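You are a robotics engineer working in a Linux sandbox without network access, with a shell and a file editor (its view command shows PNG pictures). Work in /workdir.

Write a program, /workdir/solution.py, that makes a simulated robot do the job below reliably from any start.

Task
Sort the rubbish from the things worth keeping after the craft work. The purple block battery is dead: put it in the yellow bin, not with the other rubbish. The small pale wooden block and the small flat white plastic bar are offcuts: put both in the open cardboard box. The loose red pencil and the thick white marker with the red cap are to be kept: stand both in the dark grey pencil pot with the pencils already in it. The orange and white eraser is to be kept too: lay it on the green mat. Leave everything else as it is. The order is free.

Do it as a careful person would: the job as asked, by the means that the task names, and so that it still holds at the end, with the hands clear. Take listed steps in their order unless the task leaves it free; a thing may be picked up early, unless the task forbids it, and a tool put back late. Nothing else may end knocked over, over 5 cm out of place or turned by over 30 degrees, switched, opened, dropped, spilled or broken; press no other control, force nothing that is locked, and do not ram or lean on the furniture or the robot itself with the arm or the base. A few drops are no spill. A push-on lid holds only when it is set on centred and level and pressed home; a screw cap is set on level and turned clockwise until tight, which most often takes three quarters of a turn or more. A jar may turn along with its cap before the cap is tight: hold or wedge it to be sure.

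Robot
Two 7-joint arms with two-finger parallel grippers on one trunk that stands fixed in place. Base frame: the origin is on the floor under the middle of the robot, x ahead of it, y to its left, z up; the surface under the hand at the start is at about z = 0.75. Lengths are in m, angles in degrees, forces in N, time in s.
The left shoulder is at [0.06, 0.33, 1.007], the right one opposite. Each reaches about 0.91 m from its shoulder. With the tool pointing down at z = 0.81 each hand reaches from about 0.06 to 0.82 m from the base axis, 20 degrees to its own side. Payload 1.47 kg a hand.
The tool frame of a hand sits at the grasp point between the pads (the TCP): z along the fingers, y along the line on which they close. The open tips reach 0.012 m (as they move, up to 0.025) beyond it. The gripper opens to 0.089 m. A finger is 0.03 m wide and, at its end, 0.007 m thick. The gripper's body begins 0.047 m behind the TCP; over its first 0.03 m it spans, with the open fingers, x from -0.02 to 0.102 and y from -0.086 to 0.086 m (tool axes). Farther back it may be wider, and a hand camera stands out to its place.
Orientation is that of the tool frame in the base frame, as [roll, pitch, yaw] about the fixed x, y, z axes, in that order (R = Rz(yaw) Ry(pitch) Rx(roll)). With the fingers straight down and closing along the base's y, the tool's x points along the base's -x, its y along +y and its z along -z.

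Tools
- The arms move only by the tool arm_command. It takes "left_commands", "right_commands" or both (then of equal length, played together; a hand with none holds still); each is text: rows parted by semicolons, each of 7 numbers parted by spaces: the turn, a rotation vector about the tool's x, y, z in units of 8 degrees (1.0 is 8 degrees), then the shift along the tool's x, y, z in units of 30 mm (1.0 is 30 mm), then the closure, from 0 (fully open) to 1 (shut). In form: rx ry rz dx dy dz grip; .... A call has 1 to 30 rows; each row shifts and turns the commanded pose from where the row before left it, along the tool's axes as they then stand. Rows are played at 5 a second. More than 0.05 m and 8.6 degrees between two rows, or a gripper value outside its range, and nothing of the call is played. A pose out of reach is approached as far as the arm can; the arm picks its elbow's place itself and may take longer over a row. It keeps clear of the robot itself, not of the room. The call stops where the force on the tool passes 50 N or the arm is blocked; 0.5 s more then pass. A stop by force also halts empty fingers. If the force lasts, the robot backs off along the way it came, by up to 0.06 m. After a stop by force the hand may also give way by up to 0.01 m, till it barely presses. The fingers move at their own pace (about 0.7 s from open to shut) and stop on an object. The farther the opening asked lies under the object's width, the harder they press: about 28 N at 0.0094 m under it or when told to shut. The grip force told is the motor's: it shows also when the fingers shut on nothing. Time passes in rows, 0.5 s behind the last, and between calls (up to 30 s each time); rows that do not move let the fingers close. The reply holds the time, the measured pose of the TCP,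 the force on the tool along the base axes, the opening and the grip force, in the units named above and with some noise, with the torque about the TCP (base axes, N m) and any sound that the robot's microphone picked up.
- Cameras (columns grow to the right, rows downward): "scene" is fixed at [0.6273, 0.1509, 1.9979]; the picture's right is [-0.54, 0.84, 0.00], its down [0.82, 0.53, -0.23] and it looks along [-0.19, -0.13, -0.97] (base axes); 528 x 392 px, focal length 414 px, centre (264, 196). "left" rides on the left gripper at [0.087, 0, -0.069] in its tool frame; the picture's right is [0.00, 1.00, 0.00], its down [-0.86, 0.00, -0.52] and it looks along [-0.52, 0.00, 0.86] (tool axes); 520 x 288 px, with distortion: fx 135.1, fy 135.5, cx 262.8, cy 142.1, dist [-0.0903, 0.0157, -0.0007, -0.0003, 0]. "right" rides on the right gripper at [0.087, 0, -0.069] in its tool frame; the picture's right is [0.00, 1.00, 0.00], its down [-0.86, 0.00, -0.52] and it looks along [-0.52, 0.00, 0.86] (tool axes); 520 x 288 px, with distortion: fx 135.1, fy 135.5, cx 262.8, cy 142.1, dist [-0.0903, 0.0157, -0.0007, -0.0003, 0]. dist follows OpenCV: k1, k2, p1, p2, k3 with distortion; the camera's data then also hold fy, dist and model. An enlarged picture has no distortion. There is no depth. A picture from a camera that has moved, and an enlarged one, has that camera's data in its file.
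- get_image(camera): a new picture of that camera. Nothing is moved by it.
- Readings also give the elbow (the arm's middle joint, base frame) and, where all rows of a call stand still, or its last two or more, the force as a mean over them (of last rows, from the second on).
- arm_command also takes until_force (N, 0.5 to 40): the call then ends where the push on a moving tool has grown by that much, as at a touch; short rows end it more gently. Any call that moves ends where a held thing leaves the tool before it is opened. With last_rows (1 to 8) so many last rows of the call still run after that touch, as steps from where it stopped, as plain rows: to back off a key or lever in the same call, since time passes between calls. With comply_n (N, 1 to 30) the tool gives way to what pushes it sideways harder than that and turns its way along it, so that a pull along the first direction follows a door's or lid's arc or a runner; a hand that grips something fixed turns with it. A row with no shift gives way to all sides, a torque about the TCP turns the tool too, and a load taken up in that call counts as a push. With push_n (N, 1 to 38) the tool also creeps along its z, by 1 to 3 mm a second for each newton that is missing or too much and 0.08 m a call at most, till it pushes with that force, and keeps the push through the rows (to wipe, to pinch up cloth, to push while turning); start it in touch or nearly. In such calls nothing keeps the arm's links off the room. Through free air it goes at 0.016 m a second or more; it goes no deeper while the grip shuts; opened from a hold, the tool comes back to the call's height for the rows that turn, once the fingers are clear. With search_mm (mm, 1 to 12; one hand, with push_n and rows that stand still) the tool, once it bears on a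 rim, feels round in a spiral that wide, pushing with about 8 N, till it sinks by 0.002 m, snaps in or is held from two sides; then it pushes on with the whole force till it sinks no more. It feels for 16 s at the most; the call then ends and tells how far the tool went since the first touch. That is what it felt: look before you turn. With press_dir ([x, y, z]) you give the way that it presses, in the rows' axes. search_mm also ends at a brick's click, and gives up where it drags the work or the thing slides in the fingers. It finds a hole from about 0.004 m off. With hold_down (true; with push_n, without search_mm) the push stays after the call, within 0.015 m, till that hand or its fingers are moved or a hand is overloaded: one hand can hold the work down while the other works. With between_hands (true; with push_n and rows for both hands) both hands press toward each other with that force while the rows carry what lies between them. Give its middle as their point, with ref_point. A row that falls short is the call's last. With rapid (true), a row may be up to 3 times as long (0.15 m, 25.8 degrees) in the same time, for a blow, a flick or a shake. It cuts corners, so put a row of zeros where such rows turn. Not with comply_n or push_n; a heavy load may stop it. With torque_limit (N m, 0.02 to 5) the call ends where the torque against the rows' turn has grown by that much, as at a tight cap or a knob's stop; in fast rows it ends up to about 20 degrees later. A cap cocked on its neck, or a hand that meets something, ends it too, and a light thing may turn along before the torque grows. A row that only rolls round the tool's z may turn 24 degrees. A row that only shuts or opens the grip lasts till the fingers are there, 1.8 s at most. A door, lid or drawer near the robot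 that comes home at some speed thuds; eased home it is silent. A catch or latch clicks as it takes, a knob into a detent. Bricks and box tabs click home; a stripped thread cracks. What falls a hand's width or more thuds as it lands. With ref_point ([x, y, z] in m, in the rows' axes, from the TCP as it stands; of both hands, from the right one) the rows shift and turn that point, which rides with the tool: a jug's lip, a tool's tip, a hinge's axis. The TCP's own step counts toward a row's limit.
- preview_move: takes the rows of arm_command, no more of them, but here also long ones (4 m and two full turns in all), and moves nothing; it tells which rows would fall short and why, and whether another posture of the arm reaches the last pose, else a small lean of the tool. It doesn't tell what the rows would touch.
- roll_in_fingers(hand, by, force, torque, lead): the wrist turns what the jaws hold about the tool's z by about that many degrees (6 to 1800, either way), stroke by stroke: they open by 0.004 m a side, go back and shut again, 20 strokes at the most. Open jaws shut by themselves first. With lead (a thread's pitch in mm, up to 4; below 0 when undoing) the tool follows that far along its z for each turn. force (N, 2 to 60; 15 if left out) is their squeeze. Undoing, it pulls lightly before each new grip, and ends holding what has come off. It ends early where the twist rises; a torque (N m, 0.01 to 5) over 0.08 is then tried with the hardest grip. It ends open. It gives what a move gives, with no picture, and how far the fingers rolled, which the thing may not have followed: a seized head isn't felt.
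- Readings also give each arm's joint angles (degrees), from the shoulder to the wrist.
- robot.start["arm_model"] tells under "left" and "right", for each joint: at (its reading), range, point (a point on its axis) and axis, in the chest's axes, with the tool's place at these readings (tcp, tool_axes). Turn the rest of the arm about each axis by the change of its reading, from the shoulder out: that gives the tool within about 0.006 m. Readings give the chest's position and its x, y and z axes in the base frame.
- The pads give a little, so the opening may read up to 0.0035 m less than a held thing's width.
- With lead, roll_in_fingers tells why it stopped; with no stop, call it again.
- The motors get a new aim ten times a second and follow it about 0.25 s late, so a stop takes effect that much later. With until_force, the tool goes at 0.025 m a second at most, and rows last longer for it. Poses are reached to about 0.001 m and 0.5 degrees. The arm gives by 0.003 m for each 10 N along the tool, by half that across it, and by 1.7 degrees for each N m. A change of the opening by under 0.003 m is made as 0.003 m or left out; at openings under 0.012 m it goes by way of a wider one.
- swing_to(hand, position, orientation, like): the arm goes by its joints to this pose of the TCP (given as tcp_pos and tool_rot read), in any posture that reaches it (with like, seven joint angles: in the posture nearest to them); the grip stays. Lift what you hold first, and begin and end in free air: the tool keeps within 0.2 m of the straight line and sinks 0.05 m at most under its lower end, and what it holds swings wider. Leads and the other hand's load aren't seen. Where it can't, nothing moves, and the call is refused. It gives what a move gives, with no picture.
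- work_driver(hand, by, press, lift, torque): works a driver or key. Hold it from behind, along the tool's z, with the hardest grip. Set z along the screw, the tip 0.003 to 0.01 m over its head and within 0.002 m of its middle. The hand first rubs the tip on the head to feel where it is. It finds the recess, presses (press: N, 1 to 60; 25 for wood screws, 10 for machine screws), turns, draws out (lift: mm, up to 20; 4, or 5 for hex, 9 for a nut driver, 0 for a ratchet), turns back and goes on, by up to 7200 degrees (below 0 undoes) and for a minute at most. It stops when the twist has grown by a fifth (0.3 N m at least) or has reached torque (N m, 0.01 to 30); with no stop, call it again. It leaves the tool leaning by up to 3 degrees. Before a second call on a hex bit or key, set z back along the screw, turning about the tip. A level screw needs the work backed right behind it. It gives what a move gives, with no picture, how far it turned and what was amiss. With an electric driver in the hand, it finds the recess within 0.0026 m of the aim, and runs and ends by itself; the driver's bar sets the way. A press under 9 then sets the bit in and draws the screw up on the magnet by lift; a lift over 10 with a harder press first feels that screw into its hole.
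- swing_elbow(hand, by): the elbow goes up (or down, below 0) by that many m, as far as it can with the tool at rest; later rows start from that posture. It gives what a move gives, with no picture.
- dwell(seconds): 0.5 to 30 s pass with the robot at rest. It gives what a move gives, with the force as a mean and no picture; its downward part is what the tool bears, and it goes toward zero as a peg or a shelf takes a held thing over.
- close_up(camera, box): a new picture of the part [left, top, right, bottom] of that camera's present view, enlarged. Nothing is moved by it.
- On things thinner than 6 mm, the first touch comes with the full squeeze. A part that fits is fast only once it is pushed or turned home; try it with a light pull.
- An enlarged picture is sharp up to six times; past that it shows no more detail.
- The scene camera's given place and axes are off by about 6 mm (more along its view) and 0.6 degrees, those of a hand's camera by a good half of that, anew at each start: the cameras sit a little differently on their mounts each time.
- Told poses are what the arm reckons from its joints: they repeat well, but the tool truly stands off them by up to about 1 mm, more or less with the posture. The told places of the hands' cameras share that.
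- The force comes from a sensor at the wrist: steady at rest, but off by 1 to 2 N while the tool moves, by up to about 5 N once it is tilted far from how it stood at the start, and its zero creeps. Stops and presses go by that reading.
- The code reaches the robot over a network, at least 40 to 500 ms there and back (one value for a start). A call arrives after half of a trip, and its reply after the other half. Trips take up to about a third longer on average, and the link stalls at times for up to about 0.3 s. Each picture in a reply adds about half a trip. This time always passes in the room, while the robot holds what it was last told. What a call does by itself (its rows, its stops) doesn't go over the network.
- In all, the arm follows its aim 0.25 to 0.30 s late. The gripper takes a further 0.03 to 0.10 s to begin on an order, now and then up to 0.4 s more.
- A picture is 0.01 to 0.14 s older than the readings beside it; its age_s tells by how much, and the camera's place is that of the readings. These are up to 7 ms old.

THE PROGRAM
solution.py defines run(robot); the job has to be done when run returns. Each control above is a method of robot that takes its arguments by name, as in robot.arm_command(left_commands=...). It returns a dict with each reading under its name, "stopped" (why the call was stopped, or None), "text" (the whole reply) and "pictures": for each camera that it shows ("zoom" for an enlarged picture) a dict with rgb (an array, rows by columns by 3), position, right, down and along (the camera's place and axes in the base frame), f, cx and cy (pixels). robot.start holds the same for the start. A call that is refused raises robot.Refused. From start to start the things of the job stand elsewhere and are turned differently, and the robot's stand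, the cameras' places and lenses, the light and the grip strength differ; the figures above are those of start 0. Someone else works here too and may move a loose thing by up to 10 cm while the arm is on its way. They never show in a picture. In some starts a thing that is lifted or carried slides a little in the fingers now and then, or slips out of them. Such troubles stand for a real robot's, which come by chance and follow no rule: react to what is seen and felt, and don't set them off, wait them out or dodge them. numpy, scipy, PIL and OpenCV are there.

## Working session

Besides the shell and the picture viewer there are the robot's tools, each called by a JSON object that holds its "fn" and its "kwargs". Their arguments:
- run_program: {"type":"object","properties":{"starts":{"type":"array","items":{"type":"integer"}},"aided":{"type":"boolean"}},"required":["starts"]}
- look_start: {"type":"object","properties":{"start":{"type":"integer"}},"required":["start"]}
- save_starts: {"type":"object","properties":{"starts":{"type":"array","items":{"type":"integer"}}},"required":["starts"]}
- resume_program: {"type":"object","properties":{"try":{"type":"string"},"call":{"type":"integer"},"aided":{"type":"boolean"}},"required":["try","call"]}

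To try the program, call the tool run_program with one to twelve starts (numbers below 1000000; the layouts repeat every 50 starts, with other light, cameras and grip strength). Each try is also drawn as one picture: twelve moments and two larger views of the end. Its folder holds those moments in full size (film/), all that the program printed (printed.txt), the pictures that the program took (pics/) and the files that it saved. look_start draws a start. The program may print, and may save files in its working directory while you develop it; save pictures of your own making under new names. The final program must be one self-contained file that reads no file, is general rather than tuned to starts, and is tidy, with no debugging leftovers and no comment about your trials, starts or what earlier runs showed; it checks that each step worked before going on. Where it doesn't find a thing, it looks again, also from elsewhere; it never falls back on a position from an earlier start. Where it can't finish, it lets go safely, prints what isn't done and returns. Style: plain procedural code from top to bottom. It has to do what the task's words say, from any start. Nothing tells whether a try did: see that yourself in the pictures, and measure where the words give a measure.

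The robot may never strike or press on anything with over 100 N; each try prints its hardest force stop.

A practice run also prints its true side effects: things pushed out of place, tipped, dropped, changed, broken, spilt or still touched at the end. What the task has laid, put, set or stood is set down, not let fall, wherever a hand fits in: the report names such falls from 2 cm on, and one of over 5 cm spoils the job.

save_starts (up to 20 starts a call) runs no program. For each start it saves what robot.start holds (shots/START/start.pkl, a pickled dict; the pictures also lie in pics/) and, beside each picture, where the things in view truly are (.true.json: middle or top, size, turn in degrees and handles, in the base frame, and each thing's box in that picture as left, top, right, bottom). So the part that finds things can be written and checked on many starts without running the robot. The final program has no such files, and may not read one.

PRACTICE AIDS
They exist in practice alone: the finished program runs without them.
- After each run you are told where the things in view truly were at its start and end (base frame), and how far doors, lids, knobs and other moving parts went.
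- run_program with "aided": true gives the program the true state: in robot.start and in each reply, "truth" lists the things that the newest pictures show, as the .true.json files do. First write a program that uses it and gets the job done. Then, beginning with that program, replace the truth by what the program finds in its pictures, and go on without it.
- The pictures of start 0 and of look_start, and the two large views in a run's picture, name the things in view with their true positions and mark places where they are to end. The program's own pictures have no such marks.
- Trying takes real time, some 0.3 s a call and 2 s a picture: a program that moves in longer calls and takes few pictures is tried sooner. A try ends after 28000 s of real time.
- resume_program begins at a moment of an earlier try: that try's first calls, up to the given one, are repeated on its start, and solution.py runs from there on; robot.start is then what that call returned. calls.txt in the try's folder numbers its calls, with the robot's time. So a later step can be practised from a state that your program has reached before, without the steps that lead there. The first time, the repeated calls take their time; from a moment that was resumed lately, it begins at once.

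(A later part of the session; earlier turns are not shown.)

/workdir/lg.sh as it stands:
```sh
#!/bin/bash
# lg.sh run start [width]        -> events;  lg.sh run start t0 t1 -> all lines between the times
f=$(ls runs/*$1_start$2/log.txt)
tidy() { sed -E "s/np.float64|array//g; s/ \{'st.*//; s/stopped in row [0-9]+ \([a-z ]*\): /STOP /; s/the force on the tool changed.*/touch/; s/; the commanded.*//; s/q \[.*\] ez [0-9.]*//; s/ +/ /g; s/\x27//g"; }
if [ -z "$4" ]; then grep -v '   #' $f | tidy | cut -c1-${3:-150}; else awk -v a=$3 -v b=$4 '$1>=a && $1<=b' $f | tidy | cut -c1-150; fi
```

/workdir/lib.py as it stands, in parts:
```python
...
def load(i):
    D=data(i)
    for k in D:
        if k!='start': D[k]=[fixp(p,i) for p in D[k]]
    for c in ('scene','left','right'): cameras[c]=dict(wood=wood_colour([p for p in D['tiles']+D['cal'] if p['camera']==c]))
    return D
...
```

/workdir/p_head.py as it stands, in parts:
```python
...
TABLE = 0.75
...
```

{"fn": "run_program", "kwargs": {"starts": [59,60,64,70], "aided": true}}

```text
start 59: the program ran to its end; ended at 1593 s after 677 calls; force stops 0; side effects: none; picture: runs/026_start59/film.png
truly, at the start (base frame, m): block battery middle [0.322, -0.145, 0.774], turned -103.0 degrees; used battery bin middle [0.442, -0.41, 0.812], turned -161.0 degrees; beech block middle [0.461, -0.064, 0.754], turned -136.0 degrees; open cardboard box middle [0.474, 0.513, 0.82], turned -3.0 degrees; acrylic bar middle [0.7, 0.25, 0.755], turned -90.0 degrees; eraser middle [0.565, -0.033, 0.756], turned 14.0 degrees; craft mat middle [0.866, 0.05, 0.751], turned -90.0 degrees; blunt pencil middle [0.448, 0.133, 0.753], turned 37.0 degrees; pencil pot middle [0.58, 0.1, 0.797], turned -90.0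 degrees; marker pen middle [0.416, -0.174, 0.759], turned 174.0 degrees; pencil middle [0.568, 0.117, 0.831], turned 153.0 degrees; pencil middle [0.585, 0.115, 0.825], turned 107.0 degrees; pencil middle [0.595, 0.088, 0.83], turned -13.0 degrees; pencil middle [0.6, 0.102, 0.83], turned 38.0 degrees
truly, at the end (base frame, m): block battery middle [0.444, -0.41, 0.763], turned 108.0 degrees; used battery bin middle [0.442, -0.41, 0.812], turned -161.0 degrees; beech block middle [0.459, 0.472, 0.76], turned -107.0 degrees; open cardboard box middle [0.475, 0.527, 0.82], turned -4.0 degrees; acrylic bar middle [0.473, 0.559, 0.758], turned 27.0 degrees; eraser middle [0.702, 0.29, 0.759], turned 0.0 degrees; craft mat middle [0.866, 0.05, 0.751], turned -90.0 degrees; blunt pencil middle [0.566, 0.084, 0.823], turned -4.0 degrees; pencil pot middle [0.58, 0.1, 0.797], turned -91.0 degrees; marker pen middle [0.599, 0.114, 0.822], turned 132.0 degrees
truly, parts that move: shavings drawer slides from 0 (shut) to 48 (open) mm: -0 at the start, -0 to -0 on the way, -0 at the end; tester button slides from 0 (shut) to 2 (open) mm: -0 at the start, -0 to -0 on the way, -0 at the end; glue gun trigger slides from 0 (shut) to 10 (open) mm: -0 at the start, -0 to -0 on the way, -0 at the end

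start 60: the program ran to its end; ended at 1207 s after 628 calls; force stops 0; side effects: none; picture: runs/026_start60/film.png
truly, at the start (base frame, m): block battery middle [0.438, 0.05, 0.774], turned 48.0 degrees; used battery bin middle [0.328, -0.47, 0.812], turned -4.0 degrees; beech block middle [0.308, -0.009, 0.754], turned 121.0 degrees; open cardboard box middle [0.421, 0.58, 0.82], turned -4.0 degrees; acrylic bar middle [0.65, 0.25, 0.755], turned -90.0 degrees; eraser middle [0.493, -0.202, 0.756], turned 169.0 degrees; craft mat middle [0.816, 0.05, 0.751], turned -90.0 degrees; blunt pencil middle [0.419, 0.239, 0.753], turned -21.0 degrees; pencil pot middle [0.53, 0.1, 0.797], turned -90.0 degrees; marker pen middle [0.481, -0.073, 0.759], turned 65.0 degrees; pencil middle [0.526, 0.082, 0.828], turned -76.0 degrees; pencil middle [0.545, 0.088, 0.83], turned -13.0 degrees; pencil middle [0.517, 0.097, 0.82], turned -132.0 degrees; pencil middle [0.518, 0.117, 0.831], turned 153.0 degrees; pencil middle [0.55, 0.102, 0.83], turned 38.0 degrees; pencil middle [0.535, 0.115, 0.825], turned 107.0 degrees
truly, at the end (base frame, m): block battery middle [0.33, -0.5, 0.767], turned -78.0 degrees; used battery bin middle [0.328, -0.47, 0.812], turned -4.0 degrees; beech block middle [0.414, 0.534, 0.765], turned -94.0 degrees; open cardboard box middle [0.421, 0.58, 0.82], turned -4.0 degrees; acrylic bar middle [0.404, 0.518, 0.758], turned 72.0 degrees; eraser middle [0.65, 0.269, 0.759], turned -180.0 degrees; craft mat middle [0.816, 0.05, 0.751], turned -90.0 degrees; blunt pencil middle [0.518, 0.07, 0.823], turned -78.0 degrees; pencil pot middle [0.531, 0.092, 0.797], turned -96.0 degrees; marker pen middle [0.541, 0.074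, 0.822], turned -9.0 degrees
truly, parts that move: shavings drawer slides from 0 (shut) to 48 (open) mm: -0 at the start, -0 to -0 on the way, -0 at the end; glue gun trigger slides from 0 (shut) to 10 (open) mm: -0 at the start, -0 to -0 on the way, -0 at the end; tester button slides from 0 (shut) to 2 (open) mm: -0 at the start, -0 to -0 on the way, -0 at the end

start 64: the program ran to its end; ended at 3079 s after 1370 calls; force stops 0; side effects: old battery was dropped, not set down; beech block was dropped, not set down; block battery was let fall 12 cm into its place; beech block was let fall 12 cm into its place; picture: runs/026_start64/film.png
truly, at the start (base frame, m): block battery middle [0.432, -0.092, 0.774], turned -109.0 degrees; used battery bin middle [0.372, -0.429, 0.812], turned 174.0 degrees; beech block middle [0.403, 0.127, 0.754], turned 155.0 degrees; open cardboard box middle [0.394, 0.337, 0.82], turned -163.0 degrees; acrylic bar middle [0.65, 0.25, 0.755], turned -90.0 degrees; eraser middle [0.4, -0.209, 0.756], turned -77.0 degrees; craft mat middle [0.816, 0.05, 0.751], turned -90.0 degrees; blunt pencil middle [0.348, -0.022, 0.753], turned 171.0 degrees; pencil pot middle [0.53, 0.1, 0.797], turned -90.0 degrees; marker pen middle [0.558, -0.085, 0.759], turned 103.0 degrees; pencil middle [0.518, 0.117, 0.831], turned 153.0 degrees; pencil middle [0.526, 0.082, 0.828], turned -76.0 degrees; pencil middle [0.517, 0.097, 0.82], turned -132.0 degrees; pencil middle [0.535, 0.115, 0.825], turned 107.0 degrees; pencil middle [0.545, 0.088, 0.83], turned -13.0 degrees; pencil middle [0.55, 0.102, 0.83], turned 38.0 degrees
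truly, at the end (base frame, m): block battery middle [0.424, -0.3, 0.774], turned -166.0 degrees; used battery bin middle [0.372, -0.429, 0.812], turned 174.0 degrees; beech block middle [0.402, 0.209, 0.754], turned -149.0 degrees; open cardboard box middle [0.394, 0.337, 0.82], turned -163.0 degrees; acrylic bar middle [0.382, 0.373, 0.758], turned -73.0 degrees; eraser middle [0.659, -0.01, 0.759], turned -89.0 degrees; craft mat middle [0.816, 0.05, 0.751], turned -90.0 degrees; blunt pencil middle [0.504, 0.108, 0.823], turned 23.0 degrees; pencil pot middle [0.53, 0.1, 0.797], turned -90.0 degrees; marker pen middle [0.46, 0.1, 0.76], turned 112.0 degrees
truly, parts that move: shavings drawer slides from 0 (shut) to 48 (open) mm: -0 at the start, -0 to -0 on the way, -0 at the end; tester button slides from 0 (shut) to 2 (open) mm: -0 at the start, -0 to -0 on the way, -0 at the end; glue gun trigger slides from 0 (shut) to 10 (open) mm: -0 at the start, -0 to -0 on the way, -0 at the end; spare switch button slides from 0 (shut) to 2 (open) mm: -0 at the start, -0 to -0 on the way, -0 at the end
Not done: the battery is not in the bin.
Not done: the block is not in the box.
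Not done: the marker is not in the pot.

start 70: the program ran to its end; ended at 1462 s after 700 calls; force stops 0; side effects: pencil pot tipped; pencil pot was pushed out of place; pot pencil was pushed out of place; pot pencil was pushed out of place; old battery was dropped, not set down; block battery was let fall 12 cm into its place; picture: runs/026_start70/film.png
truly, at the start (base frame, m): block battery middle [0.414, 0.019, 0.774], turned -7.0 degrees; used battery bin middle [0.355, -0.417, 0.812], turned -179.0 degrees; beech block middle [0.238, 0.069, 0.754], turned 56.0 degrees; open cardboard box middle [0.313, 0.556, 0.82], turned 166.0 degrees; acrylic bar middle [0.6, 0.3, 0.755], turned -90.0 degrees; eraser middle [0.44, -0.088, 0.756], turned -91.0 degrees; craft mat middle [0.766, 0.1, 0.751], turned -90.0 degrees; blunt pencil middle [0.328, -0.006, 0.753], turned 72.0 degrees; pencil pot middle [0.48, 0.15, 0.797], turned -90.0 degrees; marker pen middle [0.506, -0.057, 0.759], turned -82.0 degrees; pencil middle [0.476, 0.132, 0.828], turned -76.0 degrees; pencil middle [0.468, 0.167, 0.831], turned 153.0 degrees; pencil middle [0.495, 0.138, 0.83], turned -13.0 degrees; pencil middle [0.5, 0.152, 0.83], turned 38.0 degrees; pencil middle [0.485, 0.165, 0.825], turned 107.0 degrees; brass wool tin middle [0.52, -0.225, 0.766], turned -90.0 degrees
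truly, at the end (base frame, m): block battery middle [0.392, -0.284, 0.774], turned 0.0 degrees; used battery bin middle [0.355, -0.417, 0.812], turned -179.0 degrees; beech block middle [0.304, 0.515, 0.76], turned -104.0 degrees; open cardboard box middle [0.313, 0.556, 0.82], turned 166.0 degrees; acrylic bar middle [0.28, 0.505, 0.758], turned 83.0 degrees; eraser middle [0.612, 0.329, 0.759], turned -45.0 degrees; craft mat middle [0.766, 0.1, 0.751], turned -90.0 degrees; blunt pencil middle [0.484, 0.152, 0.819], turned -129.0 degrees; pencil pot middle [0.435, 0.142, 0.785], turned 8.0 degrees; marker pen middle [0.443, 0.116, 0.761], turned -85.0 degrees
truly, parts that move: shavings drawer slides from 0 (shut) to 48 (open) mm: -0 at the start, -0 to -0 on the way, -0 at the end; glue gun trigger slides from 0 (shut) to 10 (open) mm: -0 at the start, -0 to -0 on the way, -0 at the end; spare switch button slides from 0 (shut) to 2 (open) mm: -0 at the start, -0 to -0 on the way, -0 at the end; tester button slides from 0 (shut) to 2 (open) mm: -0 at the start, -0 to -0 on the way, -0 at the end
Not done: the battery is not in the bin.
```

```bash
cd /workdir && for s in 59 60 64 70; do echo "== $s"; ./lg.sh 026 $s 150 | grep -E "purpose|drag|pressed|DONE|Error|take failed|deliver failed| job " | awk '{if($2=="job") printf "%s job %s %s>%s|", $1,$3,substr($4,1,1),$NF; else printf "%s|", substr($0,1,($2=="drag"?125:48))}' | tr -s ' '; echo; done
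```

```text
== 59
110.3 job battery r>bin| 141.7 failed on purpose battery [ 0.4334 -0.270|187.8 job bar l>box| 231.2 failed on purpose bar [0.4979 0.37 0. ]|275.4 job block l>box| 317.8 failed on purpose block [0.428 0.3736 0. |361.9 job eraser l>mat| 415.7 DONE eraser|422.3 job marker l>pot| 504.6 DONE marker|514.8 job pencil l>table|573.7 job pencil l>pot| 622.6 failed on purpose pencil [0.5893 0.039 0.|666.4 job pencil l>table|708.1 job pencil l>pot| 801.6 DONE pencil| 847.4 drag battery left [ 0.4386 -0.2608 0.8262 195. 15. -30. ] [0. 0.035]| 876.8 pressed STOP touch|894.4 job battery r>bin| 964.2 DONE battery| 989.0 drag bar left [ 0.497 0.3623 0.7826 195. 45. 30. ] [-0.035 -0.0606]|1009.4 pressed STOP touch|1024.7 job bar l>table|1082.2 take failed bar [ 0.0024 -0.0021 0.0024 -|1112.9 drag bar left [ 0.4738 0.351 0.7791 180. 0. 30. ] [-0.0175 -0.0303]|1131.8 pressed STOP touch|1148.6 job bar l>table|1199.4 take failed bar [ 0.0006 -0.0004 0.0079 0|1211.5 job bar l>table|1264.1 take failed bar [-0.0001 0.0003 0.0068 0.|1294.1 drag bar left [ 0.4793 0.3528 0.7834 195. 15. 15. ] [-0.0303 -0.0175]|1311.5 pressed STOP touch|1324.9 job bar l>box|1379.6 take failed bar [ 0.0004 -0.0003 0.0075 -|1390.6 job bar l>box|1445.2 take failed bar [ 0.0004 -0.0001 0.0075 0|1457.5 job block l>box|1506.6 DONE block|1513.2 job bar l>box|1583.3 DONE bar|
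== 60
88.7 job battery r>bin| 118.7 failed on purpose battery [ 0.375 -0.3381|129.6 job battery r>bin| 166.9 DONE battery|170.9 job bar l>box| 205.2 failed on purpose bar [0.4409 0.428 0. ]|216.7 job bar l>box| 269.0 DONE bar|274.1 job block l>box| 307.2 failed on purpose block [0.3711 0.4329 0.|338.2 job eraser l>mat| 380.1 DONE eraser|387.2 job marker r>table|423.4 job marker l>pot| 466.4 failed on purpose marker [0.4705 0.0786 0|497.0 job marker l>table|534.0 job marker r>pot| 618.6 DONE marker|618.6 job pencil l>table|665.1 job pencil l>pot| 700.0 failed on purpose pencil [0.5416 0.0319 0|730.9 job pencil r>table|769.3 job pencil r>pot| 839.8 DONE pencil| 868.7 drag block left [ 0.3719 0.4274 0.7866 165. -45. 30. ] [-0.035 -0.0606]| 889.9 pressed STOP touch| 914.5 drag block left [ 0.3702 0.425 0.7866 165. -45. 30. ] [-0.035 -0.0606]| 936.0 pressed STOP touch| 958.5 drag block left [ 0.366 0.42 0.7866 165. -45. 30. ] [-0. -0.035]| 974.8 pressed STOP touch| 997.5 drag block left [ 0.3584 0.4207 0.7874 165. -30. 30. ] [-0. -0.035]|1014.0 pressed STOP touch|1036.3 drag block left [ 0.3712 0.42 0.7862 195. 15. 30. ] [-0.0175 -0.0303]|1052.0 pressed STOP touch|1075.2 drag block left [ 0.3589 0.4128 0.7831 195. 0. 30. ] [-0.0175 -0.0303]|1091.7 pressed STOP touch|1103.0 job block l>table|1162.8 job block l>box|1202.3 DONE block|
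== 64
87.3 job battery r>bin| 116.6 failed on purpose battery [ 0.4244 -0.299|153.2 job bar l>box| 189.2 failed on purpose bar [0.4697 0.2052 0. ]|224.6 job block l>box| 274.2 failed on purpose block [0.4028 0.1847 0.|303.7 job block l>box|340.9 job block l>box|380.3 job block l>box|543.0 job eraser r>mat| 582.5 DONE eraser|591.5 job marker r>table|631.6 job marker l>pot| 672.9 failed on purpose marker [0.4701 0.0791 0|721.0 job pencil l>pot| 764.5 failed on purpose pencil [0.5389 0.0383 0|802.0 job pencil r>pot| 890.7 DONE pencil| 971.8 drag bar left [ 0.4139 0.1796 0.7834 105. -30. 30. ] [-0.035 -0.0606]| 996.9 pressed STOP touch|1030.6 drag bar left [ 0.4064 0.1754 0.7822 135. -15. 30. ] [-0.0175 -0.0303]|1048.7 pressed STOP touch|1079.3 drag bar left [ 0.403 0.1709 0.7822 135. -15. 30. ] [-0.0175 -0.0303]|1098.8 pressed STOP touch|1129.0 drag bar left [ 0.4014 0.1679 0.7822 135. -15. 30. ] [-0.0175 -0.0303]|1147.5 pressed STOP touch|1180.3 drag bar left [ 0.3938 0.1554 0.7822 135. -15. 30. ] [-0.0303 -0.0175]|1198.8 pressed STOP touch|1211.8 job bar l>box|1273.8 DONE bar|1293.6 job block l>box|1330.1 job block l>box|1365.0 job block l>box|1400.8 job block l>box|1596.5 drag marker left [ 0.453 0.0999 0.7921 120. 0. 30. ] [-0.07 0. ]|1637.4 pressed STOP touch|1673.9 drag marker left [ 0.4405 0.1439 0.7962 240. 45. 0. ] [-0.07 0. ]|1713.0 pressed STOP touch|1748.8 drag marker left [ 0.4409 0.1494 0.7971 225. 30. 0. ] [-0.0303 -0.0175]|1788.0 pressed STOP touch|1823.1 drag marker left [ 0.4494 0.0974 0.7921 120. 0. 30. ] [-0.0303 -0.0175]|1864.0 pressed STOP touch|1899.5 drag marker left [ 0.4493 0.0971 0.7921 120. 0. 30. ] [-0.0303 -0.0175]|1938.2 pressed STOP touch|1969.2 drag marker left [ 0.4493 0.0969 0.7921 120. 0. 30. ] [-0.0303 -0.0175]|2006.9 pressed STOP touch|2040.1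 drag marker left [ 0.4496 0.097 0.7921 120. 0. 30. ] [-0.0303 -0.0175]|2080.7 pressed STOP touch|2114.8 drag marker left [ 0.4496 0.0969 0.7921 120. 0. 30. ] [-0.0303 -0.0175]|2155.7 pressed STOP touch|2239.9 job block l>box|2278.3 job block l>box|2316.3 job block l>box|2352.9 job block l>box|2551.6 drag marker left [ 0.4499 0.0964 0.7921 120. 0. 30. ] [-0.0303 -0.0175]|2588.6 pressed STOP touch|2618.3 drag marker left [ 0.4502 0.0965 0.7921 120. 0. 30. ] [-0.0303 -0.0175]|2653.4 pressed STOP touch|2685.6 drag marker left [ 0.4502 0.0965 0.7921 120. 0. 30. ] [-0.0303 -0.0175]|2721.5 pressed STOP touch|2754.0 drag marker left [ 0.4499 0.0965 0.7921 120. 0. 30. ] [-0.0303 -0.0175]|2791.0 pressed STOP touch|2824.8 drag marker left [ 0.45 0.0965 0.7921 120. 0. 30. ] [-0.0303 -0.0175]|2863.7 pressed STOP touch|2895.3 drag marker left [ 0.4501 0.0964 0.7921 120. 0. 30. ] [-0.0303 -0.0175]|2932.9 pressed STOP touch|2965.2 drag marker left [ 0.45 0.0965 0.7921 120. 0. 30. ] [-0.0303 -0.0175]|3000.9 pressed STOP touch|3030.8 drag marker left [ 0.4498 0.0964 0.7921 120. 0. 30. ] [-0.0303 -0.0175]|3066.7 pressed STOP touch|
== 70
91.5 job battery r>bin| 123.6 failed on purpose battery [ 0.3913 -0.282|159.2 job bar l>box| 196.5 failed on purpose bar [0.3261 0.402 0. ]|230.8 job block l>box| 278.9 DONE block|284.2 job eraser l>mat| 327.1 DONE eraser|332.9 job marker r>table| 354.6 take failed marker [ 0.0005 0.0004 0.0145|365.3 job marker r>table|411.1 job marker l>pot| 456.2 failed on purpose marker [0.4212 0.1299 0|493.8 job marker l>pot| 569.3 DONE marker|569.3 job pencil r>table|625.9 job pencil l>pot| 672.2 failed on purpose pencil [0.49 0.091 0. ]|710.3 job pencil l>table|750.1 job pencil r>pot| 839.1 DONE pencil| 905.3 drag bar left [ 0.3291 0.3922 0.7826 150. -45. 30. ] [-0.0606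 -0.035 ]| 923.7 pressed STOP touch| 953.1 drag bar left [ 0.3121 0.39 0.7834 150. -30. 30. ] [-0. -0.035]| 969.1 pressed STOP touch| 998.4 drag bar left [ 0.3171 0.3807 0.7791 180. 0. 30. ] [-0.0175 -0.0303]|1014.4 pressed STOP touch|1028.5 job bar r>table|1060.4 take failed bar [ 0.0012 0.0004 -0.0006 0|1074.8 job bar r>table|1110.1 take failed bar [ 0.0024 -0.0001 -0.0001 |1125.0 job bar r>table|1159.3 take failed bar [ 0.0008 0.0009 -0.0001 0|1173.0 job bar r>table|1205.1 take failed bar [ 0.0014 -0.0002 0.0006 0|1234.8 drag bar left [ 0.2931 0.3739 0.7791 195. 0. 30. ] [-0.0303 -0.0175]|1251.6 pressed STOP touch|1295.4 drag battery left [ 0.3877 -0.2729 0.8266 165. 45. -30. ] [0.0303 0.0175]|1321.8 pressed STOP touch|1381.5 drag bar left [ 0.2829 0.368 0.7791 195. 0. 30. ] [-0.0175 -0.0303]|1399.9 pressed STOP touch|1411.7 job bar l>box|1455.3 DONE bar|
```

```bash
cd /workdir && ./lg.sh 026 60 884 940 | grep -v "spot\|err " | cut -c1-135 | head -24; ./lg.sh 026 70 200 | grep -E "pot" | grep -E "MOVED|truth" | cut -c1-170 | head -5; grep -E "truth pencil pot" runs/026_start70/log.txt | head -3
```

```text
 885.4 #466 l [0.3722 0.4276 0.8472] w 0.0 F [0.0, 0.0, 0.4] 
 888.4 #467 l [0.3713 0.4273 0.7985] w 0.0 F [-0.5, 0.1, 0.7] 
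 889.9 #468 l [0.3724 0.427 0.7859] w 0.0 F [-0.3, 0.0, 1.5] STOP touch
 889.9 pressed STOP touch
 893.9 #469 l [0.3365 0.3667 0.7861] w 0.0 F [-0.8, -0.1, 0.6] 
 893.9 MOVED beech block [0.369, 0.437, 0.754] 159.0 -> [0.367, 0.435, 0.754] 159.0 0 hand 0.08
 895.7 #470 l [0.3371 0.3671 0.8166] w 0.0 F [-0.3, -0.2, 0.7] 
 897.7 #471 l [0.3367 0.3668 0.9798] w 0.0 F [-0.4, 0.0, 0.7] 
 899.0 #472 l [0.3364 0.367 0.9999] w 0.0 F [-0.3, -0.1, 0.2] 
 900.7 #473 l [0.2939 0.5839 1.0256] w 0.0 F [-0.4, -0.2, 0.3] 
 902.5 #474 l [0.0794 0.7398 1.0506] w 0.0 F [-0.7, 0.1, 0.2] 
 903.7 #475 l [0.0806 0.7397 1.0496] w 0.0 F [-0.5, -0.1, 0.4] 
 911.5 #481 l [0.285 0.5777 1.0249] w 0.0 F [-0.9, -0.1, 0.7] 
 913.3 #482 l [0.3153 0.3659 1.0004] w 0.0 F [-0.5, 0.0, 0.2] 
 914.5 #483 l [0.3158 0.3669 0.961 ] w 0.0888 F [-0.1, 0.0, 0.5] 
 914.5 drag block left [ 0.3702 0.425 0.7866 165. -45. 30. ] [-0.035 -0.0606]
 926.7 #485 l [0.3165 0.367 0.9996] w 0.0 F [-0.1, -0.1, 0.4] 
 929.7 #486 l [0.3711 0.4246 0.9998] w 0.0 F [-0.3, -0.2, 0.5] 
 931.5 #487 l [0.3695 0.4251 0.8468] w 0.0 F [-0.7, -0.1, 0.5] 
 934.4 #488 l [0.3697 0.426 0.7988] w 0.0 F [0.1, 0.1, 0.5] 
 936.0 #489 l [0.3715 0.4243 0.7861] w 0.0 F [-0.2, -0.2, 1.6] STOP touch
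 936.0 pressed STOP touch
 940.0 #490 l [0.336 0.3653 0.7854] w 0.0 F [0.1, 0.2, 0.5] 
 940.0 MOVED beech block [0.367, 0.435, 0.754] 159.0 -> [0.363, 0.43, 0.754] 159.0 0 hand 0.08
 733.5 MOVED pencil pot [0.48, 0.15, 0.797] -90.0 -> [0.435, 0.142, 0.785] 8.0 91 hand 0.19
```

```bash
cd /workdir && ./lg.sh 026 70 665 735 | grep -v "# spot\|# err " | cut -c1-150 | head -40
```

```text
 666.0 #323 l [0.3316 0.0604 0.7777] w 0.0296 F [1.1, -0.4, 0.8] 
 667.3 #324 l [0.3316 0.0604 0.7777] w 0.008 F [1.1, -0.4, 0.8] 
 667.3 grip pencil dz -0.0002 width 0.008
 672.2 #325 l [0.4302 0.102 0.9786] w 0.008 F [-0.4, 0.1, 0.0] 
 672.2 # truth blunt pencil [0.331, 0.001, 0.754] 89.0 -> [0.489, 0.092, 0.955] 170.0 0 hand 0.06
 672.2 failed on purpose pencil [0.49 0.091 0. ]
 673.3 #326 l [0.4303 0.1022 0.9774] w 0.0167 F [-0.4, 0.0, 0.0] 
 673.3 MOVED blunt pencil [0.489, 0.092, 0.955] 170.0 -> [0.585, 0.166, 0.76] 31.0 177 hand 0.27
 675.2 #327 l [0.4303 0.1017 1.0084] w 0.0167 F [-0.3, 0.1, -0.4] 
 675.2 MOVED blunt pencil [0.585, 0.166, 0.76] 31.0 -> [0.585, 0.167, 0.756] 31.0 180 hand 0.30
 676.5 #328 l [0.4302 0.1029 1.0168] w 0.0167 F [-0.2, -0.1, -0.1] 
 680.0 #329 l [0.4335 0.5274 1.033 ] w 0.0167 F [-0.6, 0.3, -0.1] 
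 682.9 #330 l [0.0807 0.7393 1.05 ] w 0.0167 F [-0.2, 0.1, 0.1] 
 685.0 #331 l [0.0795 0.7405 1.0501] w 0.0167 F [0.0, 0.1, 0.5] 
 685.0 WRONG box scene 0.45 [ 9. -25.7 -90. ]
 696.2 #337 l [0.4367 0.5169 1.0247] w 0.0167 F [0.0, 0.5, 0.6] 
 699.2 #338 l [0.4145 0.0866 1. ] w 0.0167 F [0.0, 0.7, 0.5] 
 700.5 #339 l [0.4138 0.0857 0.986 ] w 0.0883 F [-0.2, 0.4, 0.7] 
 704.6 #341 l [0.4543 0.242 1.0002] w 0.0883 F [0.1, -0.1, 0.1] 
 705.9 #342 l [0.4549 0.2411 0.9859] w 0.0883 F [-0.1, -0.1, 0.4] 
 709.0 #344 l [0.4549 0.0627 1. ] w 0.0883 F [-0.2, 0.6, -0.1] 
 710.3 #345 l [0.4538 0.0628 0.9859] w 0.0883 F [-0.1, 0.4, 0.4] 
 710.3 pens 6 [4, 4, 4, 10, 4, 4] [-0.5 2.8]
 710.3 job pencil left [ 0.6143 0.186 0.7794 211.1984 0. 0. ] (2, 0, 0) 0.03 table
 715.8 #347 l [0.6139 0.1853 0.9999] w 0.0883 F [0.2, 0.2, 0.5] 
 718.5 #348 l [0.6149 0.1873 0.8498] w 0.0296 F [0.2, 0.3, 0.4] 
 720.2 #350 l [0.6114 0.1827 0.8393] w 0.0296 F [0.2, 0.3, 0.4] 
 723.1 #351 l [0.6124 0.1836 0.7912] w 0.0296 F [0.4, 0.4, 0.4] 
 724.8 #352 l [0.6129 0.1832 0.7779] w 0.0296 F [0.1, 0.3, 1.0] STOP touch
 726.1 #353 l [0.6129 0.1835 0.779 ] w 0.0296 F [0.2, 0.3, 0.6] 
 727.4 #354 l [0.6129 0.1835 0.779 ] w 0.008 F [0.2, 0.4, 0.5] 
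 727.4 grip pencil dz -0.0004 width 0.008
 727.4 goal pencil [ 0.3491 -0.0239 0.776 105. 0. 0. ] worth 0.0156
 727.4 carry 22 [0.07 0.19 0.21 0.18 0.13 0.06 0.06 0.07]
 733.5 #355 l [ 0.3489 -0.0236 0.8163] w 0.008 F [0.3, 0.3, 0.1] 
 733.5 # truth blunt pencil [0.585, 0.167, 0.757] 30.0 -> [0.34, 0.007, 0.794] -75.0 180 hand 0.04
 733.5 MOVED pencil pot [0.48, 0.15, 0.797] -90.0 -> [0.435, 0.142, 0.785] 8.0 91 hand 0.19
 733.5 MOVED marker pen [0.485, 0.13, 0.821] -128.0 -> [0.443, 0.116, 0.761] -85.0 18 hand 0.18
```

View /workdir/runs/026_start70/film.png

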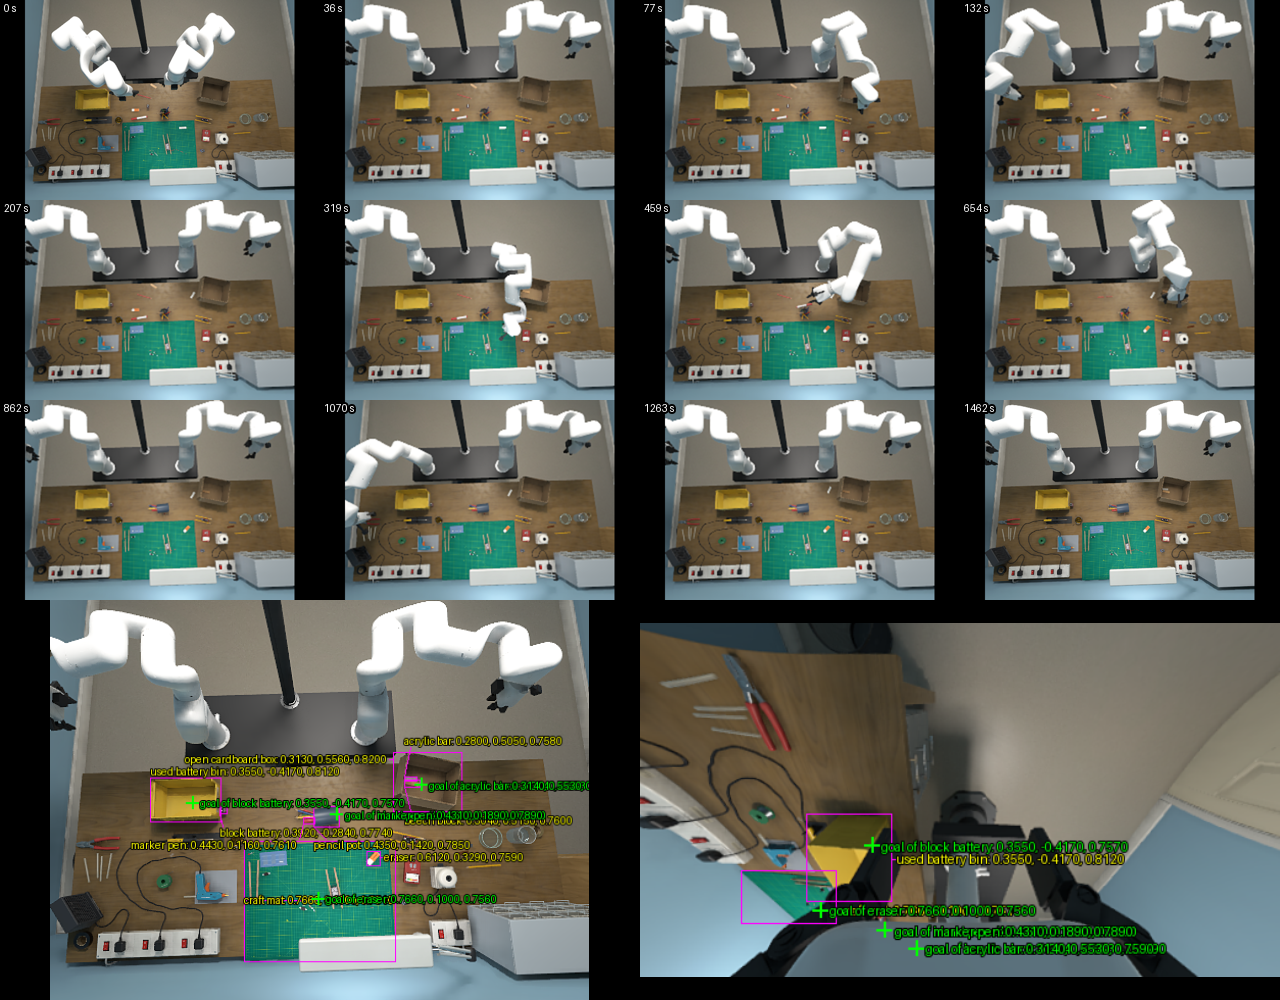

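```bash
cd /workdir && ./lg.sh 026 64 116 153 | grep -E "battery" | cut -c1-140 | head -8; ./lg.sh 026 64 274 420 | grep -E "block" | cut -c1-140 | head -24;  ./lg.sh 026 59 1070 1270 | grep -E "bar" | cut -c1-140 | head -24; cat > t_pen.py <<'E'
from lib import *
# pens found in each inspection against the true pencils; and the old ones as a guess for those missed
def rimtop(p): 
    f,t,r=p; return np.r_[(f+(t-f)*(TABLE+0.095-f[2])/(t[2]-f[2]))[:2],t[:2]]
for f in sorted(glob.glob('runs/02[0-6]_start*/pics.pkl')):
    E=pickle.load(open(f,'rb')); old=None; out=[]
    for k,e in enumerate(E):
        if e['kind']=='pot' and k+1<len(E) and 'pens' in E[k+1]['things']['pot']:
            new=E[k+1]['things']['pot']['pens']; thin=[p for p in new if p[2]<0.005]; place=E[k+1]['things']['pot']['place']
            if old and len(thin)<len(old) and e['P']:
                far=sorted(old,key=lambda o:-min(np.abs(rimtop(o)-rimtop(n)).sum() for n in thin))[:len(old)-len(thin)]
                C=np.array([t['centre'][:2] for t in e['P']])-place[:2]
                mid=lambda p:(p[0]+p[1])[:2]/2
                unseen=sorted(C,key=lambda c:-min(np.linalg.norm(c-mid(n)) for n in thin))[:len(far)]
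                out.append('t%d %d<%d guess err %s (nearest found %s)'%(e['t'],len(thin),len(old),[round(min(np.linalg.norm(mid(g)-c) for g in far)*1e3) for c in unseen],[round(min(np.linalg.norm(mid(g)-c) for g in thin)*1e3) for c in unseen]))
                thin=thin+far
            old=thin
    if out: print(f[5:16],*out)
    del E
E
python t_pen.py
```

```text
 116.6 # truth block battery [0.432, -0.092, 0.774] -109.0 -> [0.423, -0.299, 0.899] -167.0 1 hand 0.03
 116.6 failed on purpose battery [ 0.4244 -0.2992 0. ]
 117.6 MOVED block battery [0.423, -0.299, 0.899] -167.0 -> [0.424, -0.3, 0.774] -166.0 0 hand 0.16
 128.3 # spot battery scene 0.60 [ 0.424 -0.3 12.545]
 128.3 # err battery scene 0.60 [ 0.3 0.4 -1.5]
 144.8 # spot battery hand 0.64 [ 0.424 -0.3 13.816]
 144.8 # err battery hand 0.64 [-0.2 0.4 -0.2]
 274.2 # truth beech block [0.403, 0.126, 0.755] 155.0 -> [0.404, 0.185, 0.88] 177.0 7 hand 0.03
 274.2 failed on purpose block [0.4028 0.1847 0. ]
 275.2 MOVED beech block [0.404, 0.185, 0.88] 177.0 -> [0.402, 0.209, 0.754] -149.0 180 hand 0.15
 287.0 # spot block scene 0.88 [ 0.733 -0.188 -2.034]
 287.0 unseen block scene
 303.7 # spot block hand 0.73 [ 0.271 0.466 16.644]
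 303.7 WRONG block hand 0.73 [-130.5 256.9 -14.4]
 303.7 job block left [ 0.2832 0.479 0.7807 196.6444 0. -21. ] (2, 0, -21) 0.021 box
 312.6 # spot block hand 0.14 [0.322 0.466 5.674]
 312.6 unseen block hand
 318.6 # spot block hand 0.26 [ 0.314 0.411 123.888]
 318.6 unseen block hand
 324.7 # spot block scene 0.88 [ 0.78 -0.19 -1.967]
 324.7 unseen block scene
 340.9 # spot block hand 0.76 [ 0.267 0.465 16.554]
 340.9 WRONG block hand 0.71 [-101.8 266.5 -14.2]
 340.9 job block left [ 0.3119 0.4886 0.7807 196.7741 0. -21. ] (2, 0, -21) 0.021 box
 349.9 # spot block hand 0.33 [0.348 0.472 2.053]
 349.9 unseen block hand
 355.9 # spot block hand 0.06 [ 0.289 0.418 173.25 ]
 355.9 unseen block hand
 362.0 # spot block scene 0.87 [ 0.758 -0.189 177.997]
 362.0 unseen block scene
 380.3 # spot block hand 0.79 [ 0.267 0.465 16.5 ]
1080.0 # truth acrylic bar [0.496, 0.361, 0.752] -15.0 -> [0.474, 0.358, 0.752] 0.0 0 hand 0.04
1080.0 grip bar dz 0.0024 width 0.0
1082.2 take failed bar [ 0.0024 -0.0021 0.0024 -0.1239 -0.2 -0. ]
1094.2 # spot bar scene 1.00 [ 0.473 0.359 -0.522]
1094.2 # err bar scene 1.00 [-1.3 0.8 -0.5]
1112.9 # spot bar hand 1.00 [ 0.474 0.359 179.549]
1112.9 # err bar hand 1.00 [-0.2 1.1 -0.5]
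1112.9 drag bar left [ 0.4738 0.351 0.7791 180. 0. 30. ] [-0.0175 -0.0303]
1134.7 # truth acrylic bar [0.474, 0.358, 0.752] 0.0 -> [0.471, 0.351, 0.752] 0.0 0 hand 0.04
1148.6 # spot bar scene 1.00 [ 0.469 0.352 -0.576]
1148.6 # err bar scene 1.00 [-1.5 0.7 -0.6]
1148.6 job bar left [ 0.4696 0.3621 0.7769 89.424 -30. 0. ] (1, -30, 0) 0.082 table
1187.7 # spot bar hand 1.00 [ 0.47 0.353 -0.62 ]
1187.7 # err bar hand 1.00 [-0.8 1.9 -0.6]
1199.4 take failed bar [ 0.0006 -0.0004 0.0079 0.0204 0.2 0.1 ]
1211.5 # spot bar scene 1.00 [ 0.47 0.352 -0.915]
1211.5 # err bar scene 1.00 [-0.6 -0.1 0.1]
1211.5 job bar left [ 0.4706 0.3623 0.7769 89.0849 -30. 0. ] (1, -30, 0) 0.082 table
1252.2 # spot bar hand 1.00 [ 0.471 0.353 -1.043]
1252.2 # err bar hand 1.00 [ 0.2 1.2 -0. ]
1264.1 take failed bar [-0.0001 0.0003 0.0068 0.3432 -0.2 0. ]
020_start14 t391 5<6 guess err [2] (nearest found [15]) t523 5<6 guess err [3] (nearest found [20])
020_start9/ t458 5<6 guess err [1] (nearest found [19])
022_start32 t622 5<6 guess err [2] (nearest found [18])
023_start37 t524 5<6 guess err [1] (nearest found [16])
023_start38 t485 5<6 guess err [4] (nearest found [17]) t576 5<6 guess err [3] (nearest found [15])
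023_start55 t559 5<6 guess err [1] (nearest found [14])
026_start60 t610 5<6 guess err [7] (nearest found [16]) t730 5<6 guess err [7] (nearest found [18])
026_start70 t560 5<6 guess err [5] (nearest found [19]) t710 5<6 guess err [5] (nearest found [17]) t831 1<6 guess err [61, 57, 55, 51, 49] (nearest found [72, 70, 69, 65, 63])
```

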